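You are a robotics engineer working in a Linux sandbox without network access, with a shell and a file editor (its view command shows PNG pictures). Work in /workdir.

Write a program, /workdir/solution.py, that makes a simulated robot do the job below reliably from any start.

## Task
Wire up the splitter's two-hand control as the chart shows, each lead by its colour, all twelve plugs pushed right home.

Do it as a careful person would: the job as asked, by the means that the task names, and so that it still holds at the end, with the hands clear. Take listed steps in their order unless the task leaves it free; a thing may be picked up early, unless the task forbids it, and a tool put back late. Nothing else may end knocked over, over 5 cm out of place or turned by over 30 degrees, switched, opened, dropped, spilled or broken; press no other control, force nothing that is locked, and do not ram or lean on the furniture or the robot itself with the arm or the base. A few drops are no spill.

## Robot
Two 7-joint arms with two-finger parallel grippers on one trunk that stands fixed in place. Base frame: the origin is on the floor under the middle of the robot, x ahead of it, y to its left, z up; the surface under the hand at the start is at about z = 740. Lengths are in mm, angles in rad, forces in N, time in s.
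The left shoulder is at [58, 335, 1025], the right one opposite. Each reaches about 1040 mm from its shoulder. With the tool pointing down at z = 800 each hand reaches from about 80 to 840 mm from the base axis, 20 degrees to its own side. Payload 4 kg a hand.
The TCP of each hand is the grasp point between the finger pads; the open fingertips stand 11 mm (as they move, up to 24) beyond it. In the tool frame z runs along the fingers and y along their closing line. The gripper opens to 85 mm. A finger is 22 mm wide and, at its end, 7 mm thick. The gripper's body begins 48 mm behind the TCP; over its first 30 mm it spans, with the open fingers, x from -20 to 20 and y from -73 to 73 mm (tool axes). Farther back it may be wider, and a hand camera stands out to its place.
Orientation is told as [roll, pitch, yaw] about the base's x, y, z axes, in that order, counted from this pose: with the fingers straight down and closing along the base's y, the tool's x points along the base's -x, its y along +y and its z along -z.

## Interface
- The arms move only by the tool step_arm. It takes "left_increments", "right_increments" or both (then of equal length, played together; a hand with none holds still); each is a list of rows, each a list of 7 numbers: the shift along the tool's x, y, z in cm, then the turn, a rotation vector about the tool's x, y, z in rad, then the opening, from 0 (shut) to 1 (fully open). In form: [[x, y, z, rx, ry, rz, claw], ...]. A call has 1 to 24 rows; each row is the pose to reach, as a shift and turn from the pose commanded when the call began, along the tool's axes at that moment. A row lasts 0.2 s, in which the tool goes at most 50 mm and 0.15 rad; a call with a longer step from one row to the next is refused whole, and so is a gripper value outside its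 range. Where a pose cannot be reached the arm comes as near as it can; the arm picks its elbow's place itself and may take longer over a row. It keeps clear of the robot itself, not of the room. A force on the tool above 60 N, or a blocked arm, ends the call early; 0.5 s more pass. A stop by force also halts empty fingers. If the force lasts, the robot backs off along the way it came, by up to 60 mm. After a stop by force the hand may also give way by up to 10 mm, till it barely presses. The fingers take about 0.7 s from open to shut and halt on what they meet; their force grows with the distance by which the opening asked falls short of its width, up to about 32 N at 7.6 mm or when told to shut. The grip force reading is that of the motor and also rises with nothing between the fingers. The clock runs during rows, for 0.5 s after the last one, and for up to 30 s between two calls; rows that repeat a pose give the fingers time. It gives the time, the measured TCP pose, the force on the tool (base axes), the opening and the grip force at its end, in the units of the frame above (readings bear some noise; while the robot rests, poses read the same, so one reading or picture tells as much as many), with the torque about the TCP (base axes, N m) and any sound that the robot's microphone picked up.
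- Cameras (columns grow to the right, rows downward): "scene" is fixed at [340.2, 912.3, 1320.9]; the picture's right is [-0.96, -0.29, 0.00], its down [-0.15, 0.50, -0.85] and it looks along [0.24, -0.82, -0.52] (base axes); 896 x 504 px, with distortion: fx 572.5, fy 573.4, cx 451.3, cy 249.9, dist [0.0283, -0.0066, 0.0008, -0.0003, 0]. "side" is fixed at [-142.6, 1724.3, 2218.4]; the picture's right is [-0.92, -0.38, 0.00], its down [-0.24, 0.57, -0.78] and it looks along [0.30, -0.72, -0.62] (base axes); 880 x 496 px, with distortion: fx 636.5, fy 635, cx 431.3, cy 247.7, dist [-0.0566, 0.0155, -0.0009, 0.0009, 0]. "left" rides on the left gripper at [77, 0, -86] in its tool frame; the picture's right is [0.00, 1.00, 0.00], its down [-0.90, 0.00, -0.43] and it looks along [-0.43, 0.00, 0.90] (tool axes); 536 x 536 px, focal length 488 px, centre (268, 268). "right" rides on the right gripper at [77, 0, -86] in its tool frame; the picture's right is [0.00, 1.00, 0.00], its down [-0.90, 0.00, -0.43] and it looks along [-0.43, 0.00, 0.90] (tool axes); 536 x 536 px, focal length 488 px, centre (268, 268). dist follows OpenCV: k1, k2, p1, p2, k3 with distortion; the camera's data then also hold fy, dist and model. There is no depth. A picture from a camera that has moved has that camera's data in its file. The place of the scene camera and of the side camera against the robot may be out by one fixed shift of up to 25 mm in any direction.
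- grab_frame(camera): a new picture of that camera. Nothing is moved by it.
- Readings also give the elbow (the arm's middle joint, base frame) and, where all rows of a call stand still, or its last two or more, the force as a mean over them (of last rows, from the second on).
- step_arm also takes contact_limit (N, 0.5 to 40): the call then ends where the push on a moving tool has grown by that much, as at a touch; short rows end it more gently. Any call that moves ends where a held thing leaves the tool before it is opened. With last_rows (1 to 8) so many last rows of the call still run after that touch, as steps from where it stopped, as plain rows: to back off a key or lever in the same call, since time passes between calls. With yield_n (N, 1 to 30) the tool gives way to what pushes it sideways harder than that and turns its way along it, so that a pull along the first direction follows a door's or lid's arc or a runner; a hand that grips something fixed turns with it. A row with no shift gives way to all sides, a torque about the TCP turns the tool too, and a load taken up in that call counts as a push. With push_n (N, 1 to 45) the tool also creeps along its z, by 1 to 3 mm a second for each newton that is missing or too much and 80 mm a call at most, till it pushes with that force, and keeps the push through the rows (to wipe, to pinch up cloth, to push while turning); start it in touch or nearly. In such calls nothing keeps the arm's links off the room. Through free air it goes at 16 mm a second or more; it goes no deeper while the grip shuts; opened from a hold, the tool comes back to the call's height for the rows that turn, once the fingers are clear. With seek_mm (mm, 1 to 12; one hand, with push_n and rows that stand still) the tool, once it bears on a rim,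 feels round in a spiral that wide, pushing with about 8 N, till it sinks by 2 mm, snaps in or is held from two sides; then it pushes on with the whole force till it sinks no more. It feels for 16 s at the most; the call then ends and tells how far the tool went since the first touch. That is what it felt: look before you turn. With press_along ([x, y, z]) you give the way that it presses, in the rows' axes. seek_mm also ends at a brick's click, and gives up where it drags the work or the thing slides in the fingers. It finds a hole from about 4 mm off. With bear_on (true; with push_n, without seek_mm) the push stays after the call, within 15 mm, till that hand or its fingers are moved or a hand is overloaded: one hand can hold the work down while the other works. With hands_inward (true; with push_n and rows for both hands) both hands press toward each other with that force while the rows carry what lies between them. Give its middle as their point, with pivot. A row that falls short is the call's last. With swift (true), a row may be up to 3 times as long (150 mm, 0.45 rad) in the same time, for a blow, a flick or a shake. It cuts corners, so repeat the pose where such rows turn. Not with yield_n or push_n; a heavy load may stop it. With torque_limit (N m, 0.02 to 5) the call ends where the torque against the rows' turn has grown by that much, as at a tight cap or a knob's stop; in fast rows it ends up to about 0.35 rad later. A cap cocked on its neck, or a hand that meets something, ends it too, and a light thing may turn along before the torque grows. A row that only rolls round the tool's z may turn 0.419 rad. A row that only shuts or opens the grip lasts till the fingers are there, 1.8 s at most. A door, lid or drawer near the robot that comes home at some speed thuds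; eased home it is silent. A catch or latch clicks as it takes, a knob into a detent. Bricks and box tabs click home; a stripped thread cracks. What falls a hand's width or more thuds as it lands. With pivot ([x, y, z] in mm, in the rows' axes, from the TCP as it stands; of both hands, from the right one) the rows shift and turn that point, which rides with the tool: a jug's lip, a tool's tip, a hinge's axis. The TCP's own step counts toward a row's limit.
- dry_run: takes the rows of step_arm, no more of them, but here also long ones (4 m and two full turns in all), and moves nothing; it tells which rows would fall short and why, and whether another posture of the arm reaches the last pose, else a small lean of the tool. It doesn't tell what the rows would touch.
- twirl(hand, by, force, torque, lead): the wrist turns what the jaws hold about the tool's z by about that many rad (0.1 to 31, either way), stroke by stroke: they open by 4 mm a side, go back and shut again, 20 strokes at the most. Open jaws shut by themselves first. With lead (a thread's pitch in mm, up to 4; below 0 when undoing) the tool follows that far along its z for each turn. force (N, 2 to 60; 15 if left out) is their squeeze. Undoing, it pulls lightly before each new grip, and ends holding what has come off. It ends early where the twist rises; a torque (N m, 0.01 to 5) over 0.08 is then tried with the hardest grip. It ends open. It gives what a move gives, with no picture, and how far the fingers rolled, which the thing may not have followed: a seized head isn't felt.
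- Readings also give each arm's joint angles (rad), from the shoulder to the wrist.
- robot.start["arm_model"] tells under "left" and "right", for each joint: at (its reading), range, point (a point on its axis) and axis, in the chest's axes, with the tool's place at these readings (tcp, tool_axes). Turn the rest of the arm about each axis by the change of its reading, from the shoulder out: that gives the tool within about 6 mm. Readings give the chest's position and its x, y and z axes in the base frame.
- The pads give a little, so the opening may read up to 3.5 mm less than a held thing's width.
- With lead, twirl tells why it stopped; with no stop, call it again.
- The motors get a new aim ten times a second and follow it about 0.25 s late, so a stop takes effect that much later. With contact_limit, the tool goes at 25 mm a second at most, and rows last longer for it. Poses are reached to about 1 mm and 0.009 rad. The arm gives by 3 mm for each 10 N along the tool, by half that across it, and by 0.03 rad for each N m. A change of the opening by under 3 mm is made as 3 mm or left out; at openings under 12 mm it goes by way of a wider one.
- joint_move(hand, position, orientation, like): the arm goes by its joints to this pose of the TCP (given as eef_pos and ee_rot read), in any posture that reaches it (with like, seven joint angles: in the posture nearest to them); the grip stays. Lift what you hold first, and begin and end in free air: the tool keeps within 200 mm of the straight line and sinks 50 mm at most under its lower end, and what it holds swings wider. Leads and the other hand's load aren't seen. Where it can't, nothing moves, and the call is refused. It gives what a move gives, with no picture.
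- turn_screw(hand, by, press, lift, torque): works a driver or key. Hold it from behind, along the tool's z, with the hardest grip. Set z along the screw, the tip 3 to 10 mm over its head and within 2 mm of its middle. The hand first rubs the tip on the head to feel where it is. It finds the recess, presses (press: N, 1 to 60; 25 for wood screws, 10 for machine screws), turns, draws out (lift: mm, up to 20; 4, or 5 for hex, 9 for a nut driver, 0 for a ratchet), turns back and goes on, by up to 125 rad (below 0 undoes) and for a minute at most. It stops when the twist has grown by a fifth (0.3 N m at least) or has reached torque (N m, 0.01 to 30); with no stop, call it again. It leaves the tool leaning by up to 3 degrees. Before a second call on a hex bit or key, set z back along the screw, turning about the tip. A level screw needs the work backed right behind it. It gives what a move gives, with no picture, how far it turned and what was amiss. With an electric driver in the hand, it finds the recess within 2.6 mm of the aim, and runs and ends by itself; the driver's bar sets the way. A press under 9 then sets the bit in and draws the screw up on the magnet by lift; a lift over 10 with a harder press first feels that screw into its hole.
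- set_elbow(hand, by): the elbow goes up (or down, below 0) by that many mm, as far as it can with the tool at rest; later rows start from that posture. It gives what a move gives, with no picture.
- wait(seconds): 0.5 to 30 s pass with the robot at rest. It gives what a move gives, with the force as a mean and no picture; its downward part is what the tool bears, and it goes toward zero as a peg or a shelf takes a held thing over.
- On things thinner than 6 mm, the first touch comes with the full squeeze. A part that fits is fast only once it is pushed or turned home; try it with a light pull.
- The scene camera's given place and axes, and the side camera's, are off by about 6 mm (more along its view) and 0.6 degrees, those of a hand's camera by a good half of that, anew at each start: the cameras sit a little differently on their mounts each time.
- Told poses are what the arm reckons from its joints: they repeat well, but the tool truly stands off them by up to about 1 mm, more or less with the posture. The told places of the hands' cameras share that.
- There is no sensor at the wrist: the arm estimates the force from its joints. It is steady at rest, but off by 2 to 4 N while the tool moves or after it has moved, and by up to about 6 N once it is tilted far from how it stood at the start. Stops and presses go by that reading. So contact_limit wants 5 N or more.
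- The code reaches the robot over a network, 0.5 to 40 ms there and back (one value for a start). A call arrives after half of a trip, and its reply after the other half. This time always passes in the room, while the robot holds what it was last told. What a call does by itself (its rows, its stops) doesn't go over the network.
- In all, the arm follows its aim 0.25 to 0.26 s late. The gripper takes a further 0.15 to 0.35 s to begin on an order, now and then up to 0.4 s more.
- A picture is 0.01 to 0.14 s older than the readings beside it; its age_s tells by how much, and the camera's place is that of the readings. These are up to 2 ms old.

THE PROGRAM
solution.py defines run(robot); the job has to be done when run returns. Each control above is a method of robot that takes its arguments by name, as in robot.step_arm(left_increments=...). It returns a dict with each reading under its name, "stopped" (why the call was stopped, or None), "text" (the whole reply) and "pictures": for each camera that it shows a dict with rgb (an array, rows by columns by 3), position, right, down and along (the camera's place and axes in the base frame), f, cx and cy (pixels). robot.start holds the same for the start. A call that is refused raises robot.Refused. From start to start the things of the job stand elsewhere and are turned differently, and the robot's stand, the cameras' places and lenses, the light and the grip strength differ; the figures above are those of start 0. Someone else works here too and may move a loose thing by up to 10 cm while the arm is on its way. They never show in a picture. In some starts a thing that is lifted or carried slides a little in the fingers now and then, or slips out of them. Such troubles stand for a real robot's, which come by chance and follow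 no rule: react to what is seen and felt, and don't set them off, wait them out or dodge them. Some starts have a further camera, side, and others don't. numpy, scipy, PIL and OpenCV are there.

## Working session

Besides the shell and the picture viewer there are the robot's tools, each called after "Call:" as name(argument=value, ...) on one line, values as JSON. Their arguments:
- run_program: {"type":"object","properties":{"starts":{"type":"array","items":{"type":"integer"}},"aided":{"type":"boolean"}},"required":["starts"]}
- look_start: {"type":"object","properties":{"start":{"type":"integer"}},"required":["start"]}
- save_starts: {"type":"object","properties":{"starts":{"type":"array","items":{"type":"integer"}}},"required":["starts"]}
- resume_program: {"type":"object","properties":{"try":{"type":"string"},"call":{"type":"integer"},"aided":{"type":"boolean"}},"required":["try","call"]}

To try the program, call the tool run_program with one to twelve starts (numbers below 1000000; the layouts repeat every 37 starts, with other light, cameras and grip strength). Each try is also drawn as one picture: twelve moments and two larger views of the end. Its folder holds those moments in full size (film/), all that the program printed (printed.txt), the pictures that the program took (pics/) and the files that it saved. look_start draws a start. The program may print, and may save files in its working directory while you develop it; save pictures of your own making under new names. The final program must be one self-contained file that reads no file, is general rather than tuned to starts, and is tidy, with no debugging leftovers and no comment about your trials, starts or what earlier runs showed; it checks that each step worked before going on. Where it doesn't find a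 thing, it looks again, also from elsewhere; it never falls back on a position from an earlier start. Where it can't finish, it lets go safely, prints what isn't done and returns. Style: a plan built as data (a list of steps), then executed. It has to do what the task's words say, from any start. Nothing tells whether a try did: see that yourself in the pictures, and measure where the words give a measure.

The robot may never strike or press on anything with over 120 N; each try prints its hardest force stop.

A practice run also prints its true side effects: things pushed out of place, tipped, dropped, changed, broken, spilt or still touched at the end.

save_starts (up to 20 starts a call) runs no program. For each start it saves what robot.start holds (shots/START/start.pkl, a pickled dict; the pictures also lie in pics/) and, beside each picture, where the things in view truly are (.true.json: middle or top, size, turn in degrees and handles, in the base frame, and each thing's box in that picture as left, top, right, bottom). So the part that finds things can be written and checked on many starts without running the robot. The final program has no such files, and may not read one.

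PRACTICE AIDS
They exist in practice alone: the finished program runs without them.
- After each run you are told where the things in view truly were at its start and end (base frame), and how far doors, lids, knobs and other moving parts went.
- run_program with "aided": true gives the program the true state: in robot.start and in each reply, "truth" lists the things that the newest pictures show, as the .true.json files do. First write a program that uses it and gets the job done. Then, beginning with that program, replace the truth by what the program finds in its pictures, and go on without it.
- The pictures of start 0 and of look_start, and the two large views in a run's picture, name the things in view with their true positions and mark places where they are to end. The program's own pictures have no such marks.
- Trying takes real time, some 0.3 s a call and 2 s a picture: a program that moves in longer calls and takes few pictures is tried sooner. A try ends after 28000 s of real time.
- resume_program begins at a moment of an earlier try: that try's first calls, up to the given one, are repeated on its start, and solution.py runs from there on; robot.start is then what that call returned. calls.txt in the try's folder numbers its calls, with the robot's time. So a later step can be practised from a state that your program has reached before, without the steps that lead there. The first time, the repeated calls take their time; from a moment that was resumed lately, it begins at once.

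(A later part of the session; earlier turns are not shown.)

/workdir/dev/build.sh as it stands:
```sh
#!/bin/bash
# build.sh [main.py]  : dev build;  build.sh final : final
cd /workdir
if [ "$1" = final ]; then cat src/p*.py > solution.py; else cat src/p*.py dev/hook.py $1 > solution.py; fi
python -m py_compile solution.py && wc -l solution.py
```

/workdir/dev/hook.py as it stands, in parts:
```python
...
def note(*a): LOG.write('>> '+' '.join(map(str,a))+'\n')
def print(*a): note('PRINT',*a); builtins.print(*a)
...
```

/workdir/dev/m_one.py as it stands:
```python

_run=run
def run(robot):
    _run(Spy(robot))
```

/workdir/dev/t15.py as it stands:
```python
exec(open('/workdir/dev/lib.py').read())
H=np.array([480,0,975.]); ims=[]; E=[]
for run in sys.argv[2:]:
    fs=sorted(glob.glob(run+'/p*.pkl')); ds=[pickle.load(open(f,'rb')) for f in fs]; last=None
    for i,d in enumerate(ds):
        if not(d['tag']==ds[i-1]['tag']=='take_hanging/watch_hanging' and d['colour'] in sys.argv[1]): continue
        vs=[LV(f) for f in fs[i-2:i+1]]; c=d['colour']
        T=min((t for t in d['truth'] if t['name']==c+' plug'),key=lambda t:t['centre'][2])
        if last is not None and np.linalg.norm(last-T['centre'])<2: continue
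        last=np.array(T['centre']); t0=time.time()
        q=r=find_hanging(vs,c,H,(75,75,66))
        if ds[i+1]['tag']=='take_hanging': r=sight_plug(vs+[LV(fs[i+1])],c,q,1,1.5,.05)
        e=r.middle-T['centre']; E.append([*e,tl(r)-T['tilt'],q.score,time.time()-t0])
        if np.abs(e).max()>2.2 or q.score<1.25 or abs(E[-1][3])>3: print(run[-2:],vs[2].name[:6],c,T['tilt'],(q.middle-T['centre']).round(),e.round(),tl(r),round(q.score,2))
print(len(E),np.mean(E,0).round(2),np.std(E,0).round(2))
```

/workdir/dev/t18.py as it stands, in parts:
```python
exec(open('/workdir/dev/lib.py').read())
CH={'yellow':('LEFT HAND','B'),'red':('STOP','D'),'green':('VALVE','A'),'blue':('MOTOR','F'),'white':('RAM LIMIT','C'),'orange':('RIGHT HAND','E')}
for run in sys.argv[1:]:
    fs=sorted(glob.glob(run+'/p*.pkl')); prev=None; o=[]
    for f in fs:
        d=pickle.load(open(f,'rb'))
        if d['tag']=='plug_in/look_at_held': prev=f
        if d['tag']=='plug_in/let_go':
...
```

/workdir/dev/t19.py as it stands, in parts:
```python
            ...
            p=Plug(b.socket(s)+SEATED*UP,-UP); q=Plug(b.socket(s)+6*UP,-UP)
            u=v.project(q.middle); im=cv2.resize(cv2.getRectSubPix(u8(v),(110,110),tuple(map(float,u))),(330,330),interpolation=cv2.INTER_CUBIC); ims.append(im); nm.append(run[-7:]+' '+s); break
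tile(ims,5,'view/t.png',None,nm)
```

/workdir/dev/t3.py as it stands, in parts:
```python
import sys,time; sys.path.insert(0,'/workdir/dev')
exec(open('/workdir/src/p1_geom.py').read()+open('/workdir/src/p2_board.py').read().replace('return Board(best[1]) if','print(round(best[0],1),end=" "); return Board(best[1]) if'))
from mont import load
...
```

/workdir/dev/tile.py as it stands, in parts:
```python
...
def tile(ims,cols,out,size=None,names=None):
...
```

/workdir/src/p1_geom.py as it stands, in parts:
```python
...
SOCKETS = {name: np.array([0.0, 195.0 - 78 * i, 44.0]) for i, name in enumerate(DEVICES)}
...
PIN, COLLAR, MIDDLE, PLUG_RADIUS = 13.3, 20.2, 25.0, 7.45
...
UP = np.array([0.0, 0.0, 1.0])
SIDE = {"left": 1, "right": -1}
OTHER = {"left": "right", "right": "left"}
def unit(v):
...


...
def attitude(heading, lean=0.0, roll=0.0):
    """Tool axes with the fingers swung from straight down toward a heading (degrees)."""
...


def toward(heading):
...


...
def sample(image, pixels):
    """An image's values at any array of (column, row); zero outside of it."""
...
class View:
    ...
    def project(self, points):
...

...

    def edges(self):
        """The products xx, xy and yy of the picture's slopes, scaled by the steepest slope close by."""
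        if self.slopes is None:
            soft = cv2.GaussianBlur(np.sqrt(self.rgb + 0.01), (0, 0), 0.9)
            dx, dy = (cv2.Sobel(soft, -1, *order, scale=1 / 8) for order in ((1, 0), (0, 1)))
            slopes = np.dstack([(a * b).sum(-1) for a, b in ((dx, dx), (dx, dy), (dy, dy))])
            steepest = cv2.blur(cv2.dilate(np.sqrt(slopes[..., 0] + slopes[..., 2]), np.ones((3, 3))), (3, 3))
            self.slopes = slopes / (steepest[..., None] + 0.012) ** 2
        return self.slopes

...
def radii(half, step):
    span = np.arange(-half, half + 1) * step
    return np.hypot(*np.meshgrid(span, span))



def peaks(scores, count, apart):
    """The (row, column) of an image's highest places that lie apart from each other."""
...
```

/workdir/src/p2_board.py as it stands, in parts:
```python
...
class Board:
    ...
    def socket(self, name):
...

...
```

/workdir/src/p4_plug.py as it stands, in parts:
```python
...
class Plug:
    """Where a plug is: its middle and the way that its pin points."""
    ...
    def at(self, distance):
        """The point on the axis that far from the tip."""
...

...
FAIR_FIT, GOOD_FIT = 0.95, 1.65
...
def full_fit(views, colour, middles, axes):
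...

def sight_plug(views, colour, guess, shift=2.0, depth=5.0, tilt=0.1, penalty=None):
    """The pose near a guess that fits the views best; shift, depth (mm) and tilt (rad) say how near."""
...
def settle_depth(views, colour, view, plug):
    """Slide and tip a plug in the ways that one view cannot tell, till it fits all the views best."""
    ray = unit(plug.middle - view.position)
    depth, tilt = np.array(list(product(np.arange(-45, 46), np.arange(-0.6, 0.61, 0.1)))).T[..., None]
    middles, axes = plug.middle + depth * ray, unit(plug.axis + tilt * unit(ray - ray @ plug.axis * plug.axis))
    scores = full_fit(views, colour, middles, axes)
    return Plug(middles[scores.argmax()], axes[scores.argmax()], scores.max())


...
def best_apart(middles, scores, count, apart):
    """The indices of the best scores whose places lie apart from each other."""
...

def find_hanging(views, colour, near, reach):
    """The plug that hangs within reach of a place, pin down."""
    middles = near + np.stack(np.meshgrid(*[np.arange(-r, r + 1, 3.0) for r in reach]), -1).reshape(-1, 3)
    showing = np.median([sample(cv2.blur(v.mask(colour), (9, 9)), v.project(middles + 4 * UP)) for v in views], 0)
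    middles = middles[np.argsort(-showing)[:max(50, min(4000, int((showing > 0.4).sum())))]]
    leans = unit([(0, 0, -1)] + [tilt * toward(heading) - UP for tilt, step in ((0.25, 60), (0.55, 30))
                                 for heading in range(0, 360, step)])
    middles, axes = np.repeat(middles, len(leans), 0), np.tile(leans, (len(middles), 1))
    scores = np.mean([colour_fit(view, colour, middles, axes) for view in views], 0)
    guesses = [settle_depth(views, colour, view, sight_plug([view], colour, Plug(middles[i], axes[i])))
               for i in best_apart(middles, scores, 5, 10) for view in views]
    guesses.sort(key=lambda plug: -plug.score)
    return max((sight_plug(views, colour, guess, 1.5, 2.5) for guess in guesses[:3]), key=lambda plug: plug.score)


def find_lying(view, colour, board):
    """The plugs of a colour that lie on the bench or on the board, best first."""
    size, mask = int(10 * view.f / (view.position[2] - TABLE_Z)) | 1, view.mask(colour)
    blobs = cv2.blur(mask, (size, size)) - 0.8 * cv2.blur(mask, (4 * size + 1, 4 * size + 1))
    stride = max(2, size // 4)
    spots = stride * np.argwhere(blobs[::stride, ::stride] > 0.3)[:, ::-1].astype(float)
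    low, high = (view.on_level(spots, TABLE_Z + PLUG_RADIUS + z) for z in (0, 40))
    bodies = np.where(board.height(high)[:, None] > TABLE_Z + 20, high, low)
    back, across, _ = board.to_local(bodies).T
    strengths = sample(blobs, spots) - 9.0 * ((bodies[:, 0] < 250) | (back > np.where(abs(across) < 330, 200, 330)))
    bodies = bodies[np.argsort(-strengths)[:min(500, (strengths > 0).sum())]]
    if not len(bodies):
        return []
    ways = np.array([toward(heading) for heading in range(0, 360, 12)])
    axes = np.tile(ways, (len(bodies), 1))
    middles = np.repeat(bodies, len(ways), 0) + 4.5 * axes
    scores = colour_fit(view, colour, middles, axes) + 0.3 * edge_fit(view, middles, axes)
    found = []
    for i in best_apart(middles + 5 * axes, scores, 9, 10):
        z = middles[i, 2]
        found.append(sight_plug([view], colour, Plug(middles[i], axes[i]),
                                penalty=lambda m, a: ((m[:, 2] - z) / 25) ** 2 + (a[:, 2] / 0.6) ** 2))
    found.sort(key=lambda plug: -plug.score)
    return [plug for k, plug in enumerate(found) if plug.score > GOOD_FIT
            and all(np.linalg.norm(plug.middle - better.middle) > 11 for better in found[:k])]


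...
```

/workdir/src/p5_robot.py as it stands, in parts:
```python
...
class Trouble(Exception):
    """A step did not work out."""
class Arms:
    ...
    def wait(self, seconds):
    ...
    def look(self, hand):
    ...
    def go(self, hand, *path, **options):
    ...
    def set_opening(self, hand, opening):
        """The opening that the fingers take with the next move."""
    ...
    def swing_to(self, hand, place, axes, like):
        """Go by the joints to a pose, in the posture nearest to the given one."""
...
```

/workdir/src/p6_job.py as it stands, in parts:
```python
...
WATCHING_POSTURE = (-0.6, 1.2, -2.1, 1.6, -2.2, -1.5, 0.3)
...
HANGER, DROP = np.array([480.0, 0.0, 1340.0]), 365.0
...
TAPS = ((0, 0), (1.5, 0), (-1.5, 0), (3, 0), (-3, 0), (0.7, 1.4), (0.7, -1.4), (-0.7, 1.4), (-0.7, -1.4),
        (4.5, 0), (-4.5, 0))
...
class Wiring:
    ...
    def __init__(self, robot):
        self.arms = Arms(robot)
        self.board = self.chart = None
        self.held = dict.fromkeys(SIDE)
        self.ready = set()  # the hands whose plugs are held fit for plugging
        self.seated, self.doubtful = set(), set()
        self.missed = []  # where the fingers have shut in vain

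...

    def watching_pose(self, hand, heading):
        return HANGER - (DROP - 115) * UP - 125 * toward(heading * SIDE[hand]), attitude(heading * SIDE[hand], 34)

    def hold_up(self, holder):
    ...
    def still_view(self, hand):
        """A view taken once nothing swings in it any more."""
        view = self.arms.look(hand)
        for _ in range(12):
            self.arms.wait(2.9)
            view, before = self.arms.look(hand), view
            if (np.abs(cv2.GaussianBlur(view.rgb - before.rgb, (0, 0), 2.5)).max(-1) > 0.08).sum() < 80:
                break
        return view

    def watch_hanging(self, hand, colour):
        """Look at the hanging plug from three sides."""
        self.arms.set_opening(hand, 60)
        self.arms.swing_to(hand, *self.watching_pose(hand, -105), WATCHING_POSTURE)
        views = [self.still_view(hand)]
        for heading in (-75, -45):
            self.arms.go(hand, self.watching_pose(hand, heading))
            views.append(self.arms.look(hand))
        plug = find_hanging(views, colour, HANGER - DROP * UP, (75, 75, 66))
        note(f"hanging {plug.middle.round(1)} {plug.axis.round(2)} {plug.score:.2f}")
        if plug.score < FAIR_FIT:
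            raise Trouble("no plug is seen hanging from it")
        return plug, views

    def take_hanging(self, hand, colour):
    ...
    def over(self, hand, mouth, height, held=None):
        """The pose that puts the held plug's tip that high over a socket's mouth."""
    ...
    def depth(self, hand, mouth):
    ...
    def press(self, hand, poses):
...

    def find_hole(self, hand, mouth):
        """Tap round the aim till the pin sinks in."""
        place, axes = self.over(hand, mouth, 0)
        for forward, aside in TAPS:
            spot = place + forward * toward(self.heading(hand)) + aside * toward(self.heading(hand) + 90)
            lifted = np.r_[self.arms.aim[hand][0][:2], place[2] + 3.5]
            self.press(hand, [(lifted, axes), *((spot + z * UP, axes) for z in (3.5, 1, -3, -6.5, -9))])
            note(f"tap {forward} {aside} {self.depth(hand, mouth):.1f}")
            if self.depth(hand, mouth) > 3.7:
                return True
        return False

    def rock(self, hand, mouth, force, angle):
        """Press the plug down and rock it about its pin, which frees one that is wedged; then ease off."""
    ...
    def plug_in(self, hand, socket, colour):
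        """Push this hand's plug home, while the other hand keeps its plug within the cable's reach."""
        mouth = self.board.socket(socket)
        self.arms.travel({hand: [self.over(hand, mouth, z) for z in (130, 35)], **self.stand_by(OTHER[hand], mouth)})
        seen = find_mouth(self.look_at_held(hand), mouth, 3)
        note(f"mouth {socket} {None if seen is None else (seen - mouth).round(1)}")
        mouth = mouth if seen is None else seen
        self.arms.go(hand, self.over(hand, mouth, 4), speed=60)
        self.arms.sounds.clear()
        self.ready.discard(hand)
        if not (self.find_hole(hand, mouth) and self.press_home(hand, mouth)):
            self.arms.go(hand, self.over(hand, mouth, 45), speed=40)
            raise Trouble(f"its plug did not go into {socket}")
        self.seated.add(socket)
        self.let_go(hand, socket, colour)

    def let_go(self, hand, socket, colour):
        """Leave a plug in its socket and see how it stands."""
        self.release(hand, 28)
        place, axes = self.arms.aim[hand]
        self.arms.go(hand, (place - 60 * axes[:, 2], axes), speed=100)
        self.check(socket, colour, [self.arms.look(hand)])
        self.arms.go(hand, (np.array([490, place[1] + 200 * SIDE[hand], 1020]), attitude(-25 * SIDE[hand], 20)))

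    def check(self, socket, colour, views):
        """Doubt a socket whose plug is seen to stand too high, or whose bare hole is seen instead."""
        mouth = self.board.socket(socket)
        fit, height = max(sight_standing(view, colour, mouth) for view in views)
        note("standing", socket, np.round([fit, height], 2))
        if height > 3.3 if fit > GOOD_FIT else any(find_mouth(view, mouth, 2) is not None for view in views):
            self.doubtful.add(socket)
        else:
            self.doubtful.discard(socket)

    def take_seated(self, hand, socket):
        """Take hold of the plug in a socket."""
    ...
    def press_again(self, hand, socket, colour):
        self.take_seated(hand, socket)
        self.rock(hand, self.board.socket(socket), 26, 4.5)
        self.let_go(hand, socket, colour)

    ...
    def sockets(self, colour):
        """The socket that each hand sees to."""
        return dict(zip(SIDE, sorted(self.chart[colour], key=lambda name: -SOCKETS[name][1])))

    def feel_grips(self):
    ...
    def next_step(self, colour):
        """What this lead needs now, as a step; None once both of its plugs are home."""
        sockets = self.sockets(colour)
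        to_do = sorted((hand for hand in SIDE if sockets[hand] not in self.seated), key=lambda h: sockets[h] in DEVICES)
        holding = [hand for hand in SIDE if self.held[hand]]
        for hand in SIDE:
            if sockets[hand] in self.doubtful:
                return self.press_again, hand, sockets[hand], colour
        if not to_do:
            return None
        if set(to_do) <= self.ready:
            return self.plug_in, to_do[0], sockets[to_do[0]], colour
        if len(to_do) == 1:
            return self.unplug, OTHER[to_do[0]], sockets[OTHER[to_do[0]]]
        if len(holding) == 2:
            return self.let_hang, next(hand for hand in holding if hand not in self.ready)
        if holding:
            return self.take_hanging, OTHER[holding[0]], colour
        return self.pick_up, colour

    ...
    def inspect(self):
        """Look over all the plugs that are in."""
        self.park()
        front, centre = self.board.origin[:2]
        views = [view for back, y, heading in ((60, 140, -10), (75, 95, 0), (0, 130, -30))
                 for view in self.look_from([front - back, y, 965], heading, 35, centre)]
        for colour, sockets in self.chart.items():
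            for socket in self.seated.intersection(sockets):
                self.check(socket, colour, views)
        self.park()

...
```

View /workdir/view/t.png

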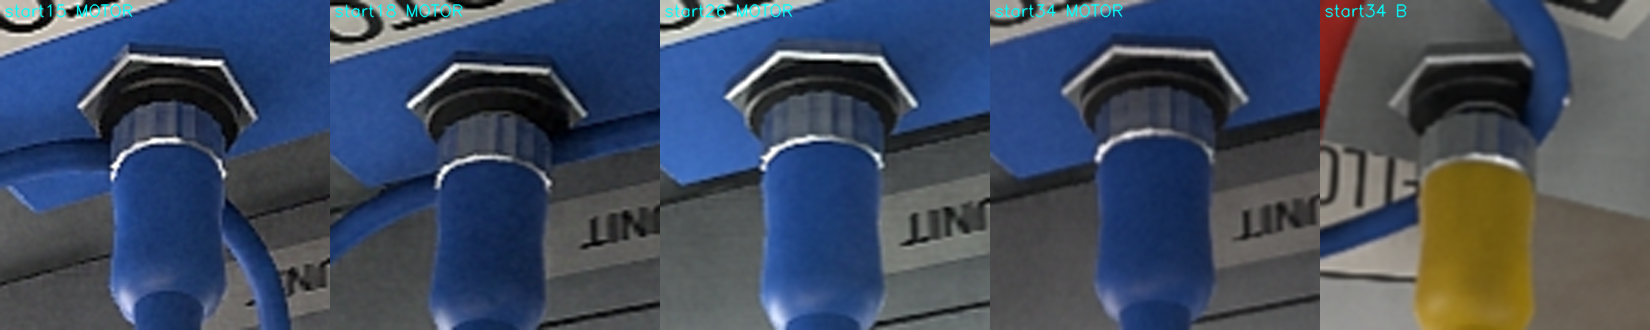

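```bash
cd /workdir
python - <<'E'
import re
p='src/p4_plug.py'; s=open(p).read()
s=s.replace("product(np.arange(-45, 46), np.arange(-0.6, 0.61, 0.1))","product(np.arange(-110, 111), np.arange(-0.6, 0.61, 0.1))")
open(p,'w').write(s)
p='src/p6_job.py'; s=open(p).read()
def rep(a,b):
    global s
    assert s.count(a)==1,(s.count(a),a)
    s=s.replace(a,b)
rep('''    def watching_pose(self, hand, heading):
        return HANGER - (DROP - 115) * UP - 125 * toward(heading * SIDE[hand]), attitude(heading * SIDE[hand], 34)
''','''    def watching_pose(self, hand, heading, height=115, lean=34):
        return HANGER - (DROP - height) * UP - 125 * toward(heading * SIDE[hand]), attitude(heading * SIDE[hand], lean)
''')
rep('''        view = self.arms.look(hand)
        for _ in range(12):
            self.arms.wait(2.9)
            view, before = self.arms.look(hand), view
            if (np.abs(cv2.GaussianBlur(view.rgb - before.rgb, (0, 0), 2.5)).max(-1) > 0.08).sum() < 80:
                break
        return view
''','''        views = []
        for pause in (5, 2.2, *(3.3, 2.2) * 7):
            self.arms.wait(pause)
            views = [*views[-2:], self.arms.look(hand)]
            if len(views) == 3 and not any(view.differs_from(views[2]) for view in views[:2]):
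                break
        return views[-1]
''')
rep('''        """Look at the hanging plug from three sides."""
        self.arms.set_opening(hand, 60)
        self.arms.swing_to(hand, *self.watching_pose(hand, -105), WATCHING_POSTURE)
        views = [self.still_view(hand)]
        for heading in (-75, -45):
            self.arms.go(hand, self.watching_pose(hand, heading))
            views.append(self.arms.look(hand))
        plug = find_hanging(views, colour, HANGER - DROP * UP, (75, 75, 66))
        note(f"hanging {plug.middle.round(1)} {plug.axis.round(2)} {plug.score:.2f}")
        if plug.score < FAIR_FIT:
            raise Trouble("no plug is seen hanging from it")
        return plug, views
''','''        """Look at the hanging plug from three sides, and from lower down if it is not made out."""
        self.arms.set_opening(hand, 60)
        for height, lean, (first, *others) in ((115, 34, (-105, -75, -45)), (75, 46, (-112, -87, -62))):
            self.arms.swing_to(hand, *self.watching_pose(hand, first, height, lean), WATCHING_POSTURE)
            views = [self.still_view(hand)]
            for heading in others:
                self.arms.go(hand, self.watching_pose(hand, heading, height, lean))
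                views.append(self.arms.look(hand))
            plug = find_hanging(views, colour, HANGER - DROP * UP, (75, 75, 66))
            note(f"hanging {plug.middle.round(1)} {plug.axis.round(2)} {plug.score:.2f}")
            if plug.score > FAIR_FIT:
                return plug, views
        raise Trouble("no plug is seen hanging from it")
''')
rep('''    def find_hole(self, hand, mouth):
        """Tap round the aim till the pin sinks in."""
        place, axes = self.over(hand, mouth, 0)
        for forward, aside in TAPS:
            spot = place + forward * toward(self.heading(hand)) + aside * toward(self.heading(hand) + 90)
            lifted = np.r_[self.arms.aim[hand][0][:2], place[2] + 3.5]
            self.press(hand, [(lifted, axes), *((spot + z * UP, axes) for z in (3.5, 1, -3, -6.5, -9))])
            note(f"tap {forward} {aside} {self.depth(hand, mouth):.1f}")
            if self.depth(hand, mouth) > 3.7:
                return True
        return False
''','''    def tap(self, hand, mouth, forward, aside):
        """How far below the mouth the pin's tip gets under a light press beside the aim."""
        place, axes = self.over(hand, mouth, 0)
        spot = place + forward * toward(self.heading(hand)) + aside * toward(self.heading(hand) + 90)
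        lifted = np.r_[self.arms.aim[hand][0][:2], place[2] + 3.5]
        self.press(hand, [(lifted, axes), *((spot + z * UP, axes) for z in (3.5, 1, -3, -6.5, -9))])
        note(f"tap {forward} {aside} {self.depth(hand, mouth):.1f}")
        return self.depth(hand, mouth)

    def find_hole(self, hand, mouth):
        """Feel how high the socket's rim is, then tap round the aim till the pin sinks below it."""
        rim = self.tap(hand, mouth, 0, 5.5)
        self.held[hand].middle -= np.clip(rim, -1, 5) * self.held[hand].axis
        return rim > -7 and any(self.tap(hand, mouth, *offset) > 2.7 for offset in TAPS)
''')
rep('''        self.seated.add(socket)
        self.let_go(hand, socket, colour)

    def let_go(self, hand, socket, colour):
        """Leave a plug in its socket and see how it stands."""
''','''        self.seated.add(socket)
        self.let_go(hand, socket, colour, mouth)

    def let_go(self, hand, socket, colour, mouth):
        """Leave a plug in its socket and see how it stands."""
''')
rep('''        self.check(socket, colour, [self.arms.look(hand)])
''','''        self.check(socket, colour, [self.arms.look(hand)], mouth)
''')
rep('''    def check(self, socket, colour, views):
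        """Doubt a socket whose plug is seen to stand too high, or whose bare hole is seen instead."""
        mouth = self.board.socket(socket)
''','''    def check(self, socket, colour, views, mouth):
        """Doubt a socket whose plug is seen to stand too high, or whose bare hole is seen instead."""
''')
rep('''        self.let_go(hand, socket, colour)

    def unplug''','''        self.let_go(hand, socket, colour, self.board.socket(socket))

    def unplug''')
rep("self.check(socket, colour, views)\n","self.check(socket, colour, views, self.board.socket(socket))\n")
rep('''        """The socket that each hand sees to."""
        return dict(zip(SIDE, sorted(self.chart[colour], key=lambda name: -SOCKETS[name][1])))
''','''        """The socket that each hand sees to; the device's plug comes in from outside, so the slack falls outward."""
        device, port = self.chart[colour]
        hand = "left" if SOCKETS[device][1] > 0 else "right"
        return {hand: device, OTHER[hand]: port}
''')
open(p,'w').write(s)
p='src/p1_geom.py'; s=open(p).read()
rep('''    def edges(self):''','''    def differs_from(self, other):
        return (np.abs(cv2.GaussianBlur(self.rgb - other.rgb, (0, 0), 2.5)).max(-1) > 0.08).sum() >= 80

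    def edges(self):''')
rep("np.meshgrid(span, span))\n\n\n\n","np.meshgrid(span, span))\n\n\n")
open(p,'w').write(s)
E
python dev/t15.py white runs/019_start15 runs/018_start1; grep -n "self.held\[hand\] = " src/p6_job.py
```

```text
15 p0069_ white 28 [ 47.  -4. -57.] [ 47.  -4. -57.] 27.4 0.91
4 [ 11.73  -0.47 -14.75  -0.27   1.42   2.66] [20.64  1.84 24.31  0.65  0.36  0.11]
165:            self.held[hand] = pinched(found, self.arms.pose(hand))
239:        self.held[hand] = pinched(plug, self.arms.pose(hand))
257:        self.held[hand] = None
282:        self.held[hand] = sight_held(view, self.arms.pose(hand), self.held[hand])
326:                self.held[hand] = grasp
382:        self.held[hand] = BY_BODY
409:                self.held[hand] = None
```

```bash
cd /workdir; python - <<'E'
p='src/p4_plug.py'; s=open(p).read()
a=s.index('def find_hanging'); b=s.index('def find_lying')
s=s[:a]+'''def hanging_guesses(view, colour, near, reach):
    """The likeliest poses of a hanging plug in one view, at the distance of the place near which it hangs."""
    spread = np.arange(-reach, reach + 1, 2.0)
    middles = near + np.array(list(product(spread, spread))) @ view.axes.T[:2]
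    pixels, mask = view.project(middles + 4 * UP), view.mask(colour)
    showing = sample(cv2.blur(mask, (11, 11)) - 0.5 * cv2.blur(mask, (61, 61)), pixels)
    middles = middles[np.argsort(-showing)[:np.clip((showing > 0.25).sum(), 50, 2500)]]
    leans = unit([-UP] + [tilt * toward(heading) - UP for tilt, step in ((0.25, 60), (0.55, 30), (1.1, 30))
                          for heading in range(0, 360, step)])
    middles, axes = np.repeat(middles, len(leans), 0), np.tile(leans, (len(middles), 1))
    scores = full_fit([view], colour, middles, axes)
    return [sight_plug([view], colour, Plug(middles[i], axes[i])) for i in best_apart(middles, scores, 5, 10)]


def find_hanging(views, colour, near, reach):
    """The plug that hangs within reach of a place, pin down."""
    guesses = [settle_depth(views, colour, view, guess) for view in views
               for guess in hanging_guesses(view, colour, near, reach)]
    guesses.sort(key=lambda plug: -plug.score)
    return max((sight_plug(views, colour, guess, 1.5, 2.5) for guess in guesses[:3]), key=lambda plug: plug.score)


'''+s[b:]
open(p,'w').write(s)
E
sed -i 's/HANGER - DROP \* UP, (75, 75, 66))/HANGER - DROP * UP, 90)/' src/p6_job.py; sed -i 's/(75,75,66)/90/' dev/t15.py
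(python dev/t15.py white runs/018_* runs/019_* > /tmp/a.txt &  python dev/t15.py red,green,blue,yellow,orange runs/018_* runs/019_* > /tmp/b.txt; wait); cat /tmp/a.txt /tmp/b.txt
```

```text
15 p0069_ white 28 [-0. -0.  0.] [-0. -0.  0.] 27.5 1.12
18 p0069_ white 28 [ 0.  0. -2.] [ 0.  0. -2.] 24.9 1.07
18 p0139_ white 30 [ 0.  1. -1.] [ 0.  1. -1.] 30.0 1.07
18 p0185_ white 27 [ 1.  1. -1.] [ 1.  1. -1.] 26.4 1.09
18 p0746_ white 33 [-1. -8. -7.] [-1. -7. -7.] 26.5 1.34
21 [-0.02 -0.16 -1.14 -0.72  1.53  4.79] [0.75 1.85 1.51 1.52 0.28 0.7 ]Traceback (most recent call last):
  File "/workdir/dev/t15.py", line 8, in <module>
    T=min((t for t in d['truth'] if t['name']==c+' plug'),key=lambda t:t['centre'][2])
ValueError: min() iterable argument is empty
```

```bash
cd /workdir; (python dev/t15.py red,green runs/018_* runs/019_* > /tmp/a.txt &  python dev/t15.py yellow,orange runs/018_* runs/019_* > /tmp/b.txt; wait); cat /tmp/a.txt /tmp/b.txt
```

```text
32 [ 0.21  0.21 -0.62  0.14  2.03  2.89] [0.76 0.89 0.79 0.69 0.06 0.11]
21 [ 0.19 -0.35 -0.76  0.4   2.01  2.86] [0.72 0.94 0.61 1.1  0.08 0.2 ]
```

```bash
cd /workdir; python - <<'E'
p='src/p6_job.py'; s=open(p).read()
def rep(a,b):
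    global s
    assert s.count(a)==1,(s.count(a),a)
    s=s.replace(a,b)
rep("        self.seated, self.doubtful = set(), set()\n","        self.seated, self.doubtful, self.pressed_again = set(), set(), set()\n")
rep('''        self.take_seated(hand, socket)
        self.rock(''','''        self.pressed_again.add(socket)
        self.take_seated(hand, socket)
        self.rock(''')
rep("            if sockets[hand] in self.doubtful:\n","            if sockets[hand] in self.doubtful - self.pressed_again:\n")
rep('''        self.held[hand].middle -= np.clip(rim, -1, 5) * self.held[hand].axis
''','''        self.held[hand] = Plug(self.held[hand].at(MIDDLE + np.clip(rim, -1, 5)), self.held[hand].axis)
''')
open(p,'w').write(s)
E
dev/build.sh dev/m_one.py
```

```text
1207 solution.py
```

Call:
run_program(starts=[4,6,7,9,10,12], aided=true)

```text
start 4: the program ran to its end; ended at 950 s after 573 calls; force stops 0; side effects: none; picture: runs/022_start4/film.png
truly, at the start (base frame, mm): green lead middle [634.0, 352.0, 743.0]; green plug middle [507.0, 366.0, 747.0], turned -89.0 degrees; green plug middle [508.0, 332.0, 747.0], turned -89.0 degrees; yellow lead middle [605.0, -484.0, 743.0]; yellow plug middle [483.0, -449.0, 747.0], turned -99.0 degrees; yellow plug middle [478.0, -482.0, 747.0], turned -99.0 degrees; white lead middle [516.0, 273.0, 748.0]; white plug middle [454.0, 192.0, 747.0], turned -71.0 degrees; white plug middle [465.0, 160.0, 747.0], turned -71.0 degrees; red lead middle [559.0, -314.0, 744.0]; red plug middle [455.0, -237.0, 747.0], turned -121.0 degrees; red plug middle [442.0, -267.0, 747.0], turned -116.0 degrees; orange lead middle [560.0, 409.0, 743.0]; orange plug middle [436.0, 437.0, 747.0], turned -95.0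 degrees; orange plug middle [433.0, 403.0, 747.0], turned -95.0 degrees; blue lead middle [567.0, -375.0, 744.0]
truly, at the end (base frame, mm): green lead middle [657.0, 111.0, 802.0]; green plug middle [582.0, 39.0, 796.0], turned -166.0 degrees; green plug middle [699.0, 105.0, 812.0], turned -22.0 degrees; yellow lead middle [685.0, 165.0, 812.0]; yellow plug middle [582.0, 195.0, 796.0], turned -156.0 degrees; yellow plug middle [699.0, 63.0, 812.0], turned 8.0 degrees; white lead middle [686.0, -69.0, 836.0]; white plug middle [582.0, -117.0, 796.0], turned 120.0 degrees; white plug middle [699.0, 21.0, 812.0], turned -153.0 degrees; red lead middle [614.0, 48.0, 829.0]; red plug middle [699.0, -21.0, 812.0], turned -94.0 degrees; red plug middle [582.0, 117.0, 796.0], turned -179.0 degrees; orange lead middle [685.0, -164.0, 805.0]; orange plug middle [699.0, -63.0, 812.0], turned -170.0 degrees; orange plug middle [582.0, -195.0, 796.0], turned -22.0 degrees; blue lead middle [607.0, -110.0, 812.0]

start 6: the program ran to its end; ended at 1012 s after 596 calls; force stops 0; side effects: none; picture: runs/022_start6/film.png
truly, at the start (base frame, mm): green lead middle [706.0, 400.0, 743.0]; green plug middle [581.0, 423.0, 747.0], turned -93.0 degrees; green plug middle [580.0, 390.0, 747.0], turned -93.0 degrees; yellow lead middle [700.0, -360.0, 743.0]; yellow plug middle [586.0, -416.0, 747.0], turned -56.0 degrees; yellow plug middle [604.0, -444.0, 747.0], turned -56.0 degrees; white lead middle [682.0, 355.0, 744.0]; white plug middle [588.0, 351.0, 747.0], turned -105.0 degrees; white plug middle [579.0, 318.0, 747.0], turned -105.0 degrees; red lead middle [699.0, -212.0, 743.0]; red plug middle [570.0, -222.0, 747.0], turned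 -70.0 degrees; red plug middle [581.0, -254.0, 747.0], turned -70.0 degrees; orange lead middle [600.0, 461.0, 743.0]; orange plug middle [486.0, 513.0, 747.0], turned -113.0 degrees; orange plug middle [473.0, 482.0, 747.0], turned -113.0 degrees; blue lead middle [558.0, -267.0, 743.0]
truly, at the end (base frame, mm): green lead middle [604.0, 138.0, 811.0]; green plug middle [699.0, 155.0, 812.0], turned -1.0 degrees; green plug middle [582.0, 89.0, 796.0], turned -87.0 degrees; yellow lead middle [683.0, 214.0, 806.0]; yellow plug middle [582.0, 245.0, 796.0], turned -155.0 degrees; yellow plug middle [699.0, 113.0, 812.0], turned 12.0 degrees; white lead middle [681.0, -11.0, 837.0]; white plug middle [582.0, -67.0, 796.0], turned 118.0 degrees; white plug middle [699.0, 71.0, 812.0], turned -93.0 degrees; red lead middle [690.0, 134.0, 841.0]; red plug middle [582.0, 167.0, 796.0], turned -145.0 degrees; red plug middle [699.0, 30.0, 812.0], turned -41.0 degrees; orange lead middle [695.0, -111.0, 811.0]; orange plug middle [699.0, -13.0, 812.0], turned -150.0 degrees; orange plug middle [582.0, -145.0, 796.0], turned -39.0 degrees; blue lead middle [655.0, -73.0, 819.0]
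The white lead: the fingers missed its hanging plug.

start 7: the program ran to its end; ended at 985 s after 586 calls; force stops 0; side effects: none; picture: runs/022_start7/film.png
truly, at the start (base frame, mm): green lead middle [684.0, 520.0, 743.0]; green plug middle [561.0, 466.0, 747.0], turned -59.0 degrees; green plug middle [605.0, 423.0, 747.0], turned -53.0 degrees; yellow lead middle [704.0, -293.0, 743.0]; yellow plug middle [578.0, -316.0, 747.0], turned -72.0 degrees; yellow plug middle [589.0, -348.0, 747.0], turned -72.0 degrees; white lead middle [560.0, 367.0, 743.0]; white plug middle [435.0, 391.0, 747.0], turned -93.0 degrees; white plug middle [433.0, 357.0, 747.0], turned -93.0 degrees; red lead middle [623.0, -173.0, 743.0]; red plug middle [494.0, -165.0, 747.0], turned -81.0 degrees; red plug middle [499.0, -198.0, 747.0], turned -81.0 degrees; orange lead middle [587.0, 513.0, 744.0]; orange plug middle [463.0, 546.0, 747.0], turned -95.0 degrees; orange plug middle [459.0, 511.0, 747.0], turned -99.0 degrees; blue lead middle [607.0, -267.0, 743.0]
truly, at the end (base frame, mm): green lead middle [658.0, 215.0, 809.0]; green plug middle [582.0, 139.0, 796.0], turned 178.0 degrees; green plug middle [699.0, 205.0, 812.0], turned -19.0 degrees; yellow lead middle [690.0, 266.0, 817.0]; yellow plug middle [582.0, 295.0, 796.0], turned -157.0 degrees; yellow plug middle [699.0, 163.0, 812.0], turned -9.0 degrees; white lead middle [622.0, 67.0, 812.0]; white plug middle [582.0, -17.0, 796.0], turned 0.0 degrees; white plug middle [699.0, 121.0, 812.0], turned -75.0 degrees; red lead middle [694.0, 188.0, 822.0]; red plug middle [582.0, 217.0, 796.0], turned -170.0 degrees; red plug middle [699.0, 79.0, 812.0], turned -24.0 degrees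; orange lead middle [685.0, -64.0, 805.0]; orange plug middle [699.0, 37.0, 812.0], turned -178.0 degrees; orange plug middle [582.0, -95.0, 796.0], turned -23.0 degrees; blue lead middle [603.0, 6.0, 819.0]
The red lead: stopped in row 7 (left hand): the held thing left the tool; the commanded pose is now the measured one.

start 9: the program ran to its end; ended at 1005 s after 604 calls; force stops 0; side effects: none; picture: runs/022_start9/film.png
truly, at the start (base frame, mm): green lead middle [579.0, 302.0, 744.0]; green plug middle [452.0, 316.0, 747.0], turned -90.0 degrees; green plug middle [454.0, 289.0, 747.0], turned -92.0 degrees; yellow lead middle [610.0, -492.0, 745.0]; yellow plug middle [480.0, -494.0, 747.0], turned -84.0 degrees; yellow plug middle [491.0, -539.0, 748.0], turned -73.0 degrees; white lead middle [543.0, 246.0, 744.0]; white plug middle [422.0, 210.0, 747.0], turned -68.0 degrees; white plug middle [431.0, 183.0, 747.0], turned -62.0 degrees; red lead middle [646.0, -299.0, 744.0]; red plug middle [517.0, -298.0, 747.0], turned -61.0 degrees; red plug middle [534.0, -326.0, 747.0], turned -61.0 degrees; orange lead middle [638.0, 376.0, 743.0]; orange plug middle [528.0, 440.0, 747.0], turned -113.0 degrees; orange plug middle [515.0, 409.0, 747.0], turned -113.0 degrees; blue lead middle [527.0, -464.0, 743.0]
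truly, at the end (base frame, mm): green lead middle [558.0, 54.0, 812.0]; green plug middle [532.0, -11.0, 796.0], turned 102.0 degrees; green plug middle [649.0, 55.0, 812.0], turned -178.0 degrees; yellow lead middle [637.0, 113.0, 805.0]; yellow plug middle [532.0, 145.0, 796.0], turned -157.0 degrees; yellow plug middle [649.0, 13.0, 812.0], turned -7.0 degrees; white lead middle [643.0, -142.0, 819.0]; white plug middle [649.0, -30.0, 812.0], turned -163.0 degrees; white plug middle [532.0, -167.0, 796.0], turned -30.0 degrees; red lead middle [581.0, 11.0, 822.0]; red plug middle [532.0, 67.0, 796.0], turned 70.0 degrees; red plug middle [649.0, -71.0, 812.0], turned 61.0 degrees; orange lead middle [636.0, -213.0, 805.0]; orange plug middle [649.0, -113.0, 812.0], turned -166.0 degrees; orange plug middle [532.0, -245.0, 796.0], turned -25.0 degrees; blue lead middle [560.0, -139.0, 811.0]

start 10: the program ran to its end; ended at 991 s after 599 calls; force stops 0; side effects: none; picture: runs/022_start10/film.png
truly, at the start (base frame, mm): green lead middle [673.0, 272.0, 743.0]; green plug middle [546.0, 279.0, 747.0], turned -85.0 degrees; green plug middle [549.0, 245.0, 747.0], turned -85.0 degrees; yellow lead middle [620.0, -500.0, 743.0]; yellow plug middle [500.0, -543.0, 747.0], turned -63.0 degrees; yellow plug middle [515.0, -574.0, 747.0], turned -63.0 degrees; white lead middle [515.0, 170.0, 743.0]; white plug middle [389.0, 158.0, 747.0], turned -79.0 degrees; white plug middle [396.0, 124.0, 747.0], turned -79.0 degrees; red lead middle [645.0, -370.0, 743.0]; red plug middle [517.0, -377.0, 747.0], turned -75.0 degrees; red plug middle [526.0, -410.0, 747.0], turned -75.0 degrees; orange lead middle [686.0, 390.0, 743.0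]; orange plug middle [561.0, 362.0, 747.0], turned -70.0 degrees; orange plug middle [573.0, 330.0, 747.0], turned -70.0 degrees; blue lead middle [515.0, -427.0, 745.0]
truly, at the end (base frame, mm): green lead middle [607.0, 12.0, 803.0]; green plug middle [532.0, -61.0, 796.0], turned -158.0 degrees; green plug middle [649.0, 5.0, 812.0], turned -23.0 degrees; yellow lead middle [632.0, 63.0, 807.0]; yellow plug middle [532.0, 95.0, 796.0], turned -156.0 degrees; yellow plug middle [649.0, -37.0, 812.0], turned 11.0 degrees; white lead middle [646.0, -188.0, 820.0]; white plug middle [649.0, -79.0, 812.0], turned -152.0 degrees; white plug middle [532.0, -217.0, 796.0], turned -47.0 degrees; red lead middle [561.0, -74.0, 812.0]; red plug middle [649.0, -120.0, 812.0], turned -94.0 degrees; red plug middle [532.0, 17.0, 796.0], turned 170.0 degrees; orange lead middle [635.0, -264.0, 805.0]; orange plug middle [649.0, -163.0, 812.0], turned -176.0 degrees; orange plug middle [532.0, -295.0, 796.0], turned -20.0 degrees; blue lead middle [560.0, -205.0, 808.0]

start 12: the program ran to its end; ended at 952 s after 560 calls; force stops 0; side effects: none; picture: runs/022_start12/film.png
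truly, at the start (base frame, mm): green lead middle [576.0, 351.0, 743.0]; green plug middle [450.0, 368.0, 747.0], turned -90.0 degrees; green plug middle [450.0, 334.0, 747.0], turned -90.0 degrees; yellow lead middle [687.0, -453.0, 743.0]; yellow plug middle [561.0, -475.0, 747.0], turned -73.0 degrees; yellow plug middle [571.0, -507.0, 747.0], turned -73.0 degrees; white lead middle [503.0, 266.0, 743.0]; white plug middle [377.0, 279.0, 747.0], turned -92.0 degrees; white plug middle [376.0, 245.0, 747.0], turned -92.0 degrees; red lead middle [661.0, -320.0, 743.0]; red plug middle [557.0, -247.0, 747.0], turned -117.0 degrees; red plug middle [541.0, -277.0, 747.0], turned -117.0 degrees; orange lead middle [639.0, 520.0, 743.0]; orange plug middle [515.0, 493.0, 747.0], turned -70.0 degrees; orange plug middle [526.0, 461.0, 747.0], turned -70.0 degrees; blue lead middle [515.0, -244.0, 761.0]
truly, at the end (base frame, mm): green lead middle [608.0, 117.0, 810.0]; green plug middle [532.0, 39.0, 796.0], turned -164.0 degrees; green plug middle [649.0, 105.0, 812.0], turned -24.0 degrees; yellow lead middle [640.0, 166.0, 817.0]; yellow plug middle [532.0, 195.0, 796.0], turned -156.0 degrees; yellow plug middle [649.0, 63.0, 812.0], turned -10.0 degrees; white lead middle [647.0, -87.0, 821.0]; white plug middle [649.0, 20.0, 812.0], turned -159.0 degrees; white plug middle [532.0, -117.0, 796.0], turned -31.0 degrees; red lead middle [643.0, 89.0, 824.0]; red plug middle [532.0, 117.0, 796.0], turned -157.0 degrees; red plug middle [649.0, -21.0, 812.0], turned -12.0 degrees; orange lead middle [565.0, -129.0, 831.0]; orange plug middle [532.0, -195.0, 796.0], turned -2.0 degrees; orange plug middle [649.0, -63.0, 812.0], turned -84.0 degrees; blue lead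 middle [619.0, -113.0, 815.0]
```

```bash
cd /workdir; cat > dev/sum.py <<'E'
import sys,re,glob
for d in sys.argv[1:]:
    L=open(d+'/log.txt').read().split('\n'); o=[];st=[];out=[];last='';first=False
    for l in L:
        m=re.match(r'#(\d+)',l)
        if m: n=m.group(1)
        m=re.search(r' t=(\d+)/(\d+)',l)
        if m: last=m.group(0)
        if l.startswith('>> mouth'): o.append(dict(s=l.split()[2][:3]+('?' if 'None' in l else ''),t=[],r=[],h='',n=n))
        if l.startswith('>> tap'): o[-1]['t'].append(float(l.split()[-1]))
        if l.startswith('>> rock') and o: o[-1]['r'].append(l.split()[4]+('s' if 'snap' in l else ''))
        if l.startswith('>> standing'):
            f,h=map(float,re.findall(r'-?\d+\.\d*',l)[-2:]); x=f'{h:.1f}'+('' if f>1.65 else '~')
            if o and not o[-1]['h']: o[-1]['h']=x
            else: st.append((l.split()[2][:3],h,f))
        if re.search(r'PRINT|BAD|REFUSED|thud|pop|click|False \d',l): out.append(f'  #{n} '+(l[:170] if l[0]=='>' else l.split()[1]+' '+l[-60:]))
    print(d,last,' '.join(f"{x['s']}:{len(x['t'])-1}t{len(x['r'])-1 if len(x['r'])!=2 else ''}/{x['r'][-1].rstrip('s') if x['r'] else '-'}/{x['h']}"+('#'+x['n'] if len(x['r'])!=2 or len(x['t'])>5 else '') for x in o))
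    g=[h for s,h,f in st if f>1.65]; print('  inspect',len(g),'of',len(st),min(g,default=0),max(g,default=0),[(s,h) for s,h,f in st if f>1.65 and h>1.6]); 
    if out: print('\n'.join(out[:14]))
E
python dev/sum.py runs/022_*
```

```text
runs/022_start10  t=991/2229 C:2t/13.0/0.0~ RAM:1t/13.1/0.2~ D:1t/12.9/0.2 STO:1t/13.3/0.2 A:1t/12.4/0.2 VAL:1t/12.7/0.5~ F:2t/12.3/0.0 MOT:1t/13.8/0.2 B:1t/12.8/0.5 LEF:1t/13.1/0.5 E:4t/13.0/0.0 RIG:1t/13.3/0.2
  inspect 18 of 24 -0.25 2.0 [('LEF', 1.75), ('STO', 2.0)]
runs/022_start12  t=952/2085 C:1t/12.8/-0.5~ RAM:1t/14.2/0.0~ D:2t/13.2/0.0 STO:1t/14.3/0.2 A:1t/12.2/0.0 VAL:1t/13.3/0.5 F:1t/11.3/0.8 MOT:1t/13.5/0.8 B:2t/13.1/0.8 LEF:1t/14.4/0.2 E:2t/13.0/0.5 RIG:1t/14.3/0.0
  inspect 21 of 24 0.0 1.25 []
runs/022_start4  t=950/2211 C:1t/13.2/0.0~ RAM:1t/13.9/0.5 D:1t/13.0/0.2 STO:1t/13.5/0.5 A:1t/12.6/0.0 VAL?:1t/13.1/2.5~ F:1t/12.6/0.2 MOT:2t/13.4/0.8 B?:1t/12.7/-0.2 LEF:1t/13.7/0.2 E:1t/12.5/-0.2 RIG:1t/13.3/0.0
  inspect 20 of 24 -0.25 2.25 [('LEF', 2.25), ('LEF', 1.75)]
runs/022_start6  t=1012/2301 C:1t/12.8/6.2~ RAM:1t/12.8/-0.2~ D:1t/12.3/0.2 STO:1t/14.1/0.0 A:1t/12.5/0.2~ VAL:1t/14.4/0.5~ F:1t/12.7/0.2 MOT:1t/13.0/0.8 B:4t/12.7/-0.2 LEF:1t/13.8/0.0 E:4t/13.3/0.2 RIG:1t/13.2/0.5
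  inspect 20 of 24 0.0 1.75 [('RIG', 1.75)]
  #75 >> PRINT The white lead: the fingers missed its hanging plug.
runs/022_start7  t=985/2223 C:1t/12.9/0.8~ RAM:3t/12.7/0.5~ D:1t/12.5/0.2 STO:1t/14.3/0.2 A:1t/12.6/-0.8 VAL:1t/12.8/0.5 F:3t/12.3/0.8 MOT?:1t/12.9/1.0 B:1t/12.5/-0.5 LEF:3t/13.0/0.2 E:1t/12.5/0.0 RIG:1t/12.8/0.5
  inspect 18 of 24 0.25 2.0 [('RIG', 2.0), ('LEF', 1.75), ('RIG', 2.0), ('LEF', 1.75)]
  #148 let_hang ft the tool; the commanded pose is now the measured one thud
  #148 >> PRINT The red lead: stopped in row 7 (left hand): the held thing left the tool; the commanded pose is now the measured one.
runs/022_start9  t=1005/2292 C:2t/12.5/0.5~ RAM:1t/13.7/0.2 D:4t/12.9/0.2 STO:1t/13.2/0.0 A:4t/12.5/0.2 VAL:1t/13.3/0.5 F:2t/12.3/0.0 MOT:1t/13.9/0.5 B:4t/13.2/0.2 LEF:1t/12.9/0.2 E:2t/13.2/0.2 RIG:1t/13.3/0.5
  inspect 20 of 24 -1.25 1.5 []
```

```bash
cd /workdir; sed -i 's/(330,330)/(260,260)/; s/tile(ims,5,/tile(ims,6,/' dev/t19.py; python dev/t19.py $(for k in MOT F; do for s in 4 6 7 9 10 12; do echo 022_start$s:$k; done; done)
```

```text
(no output)
```

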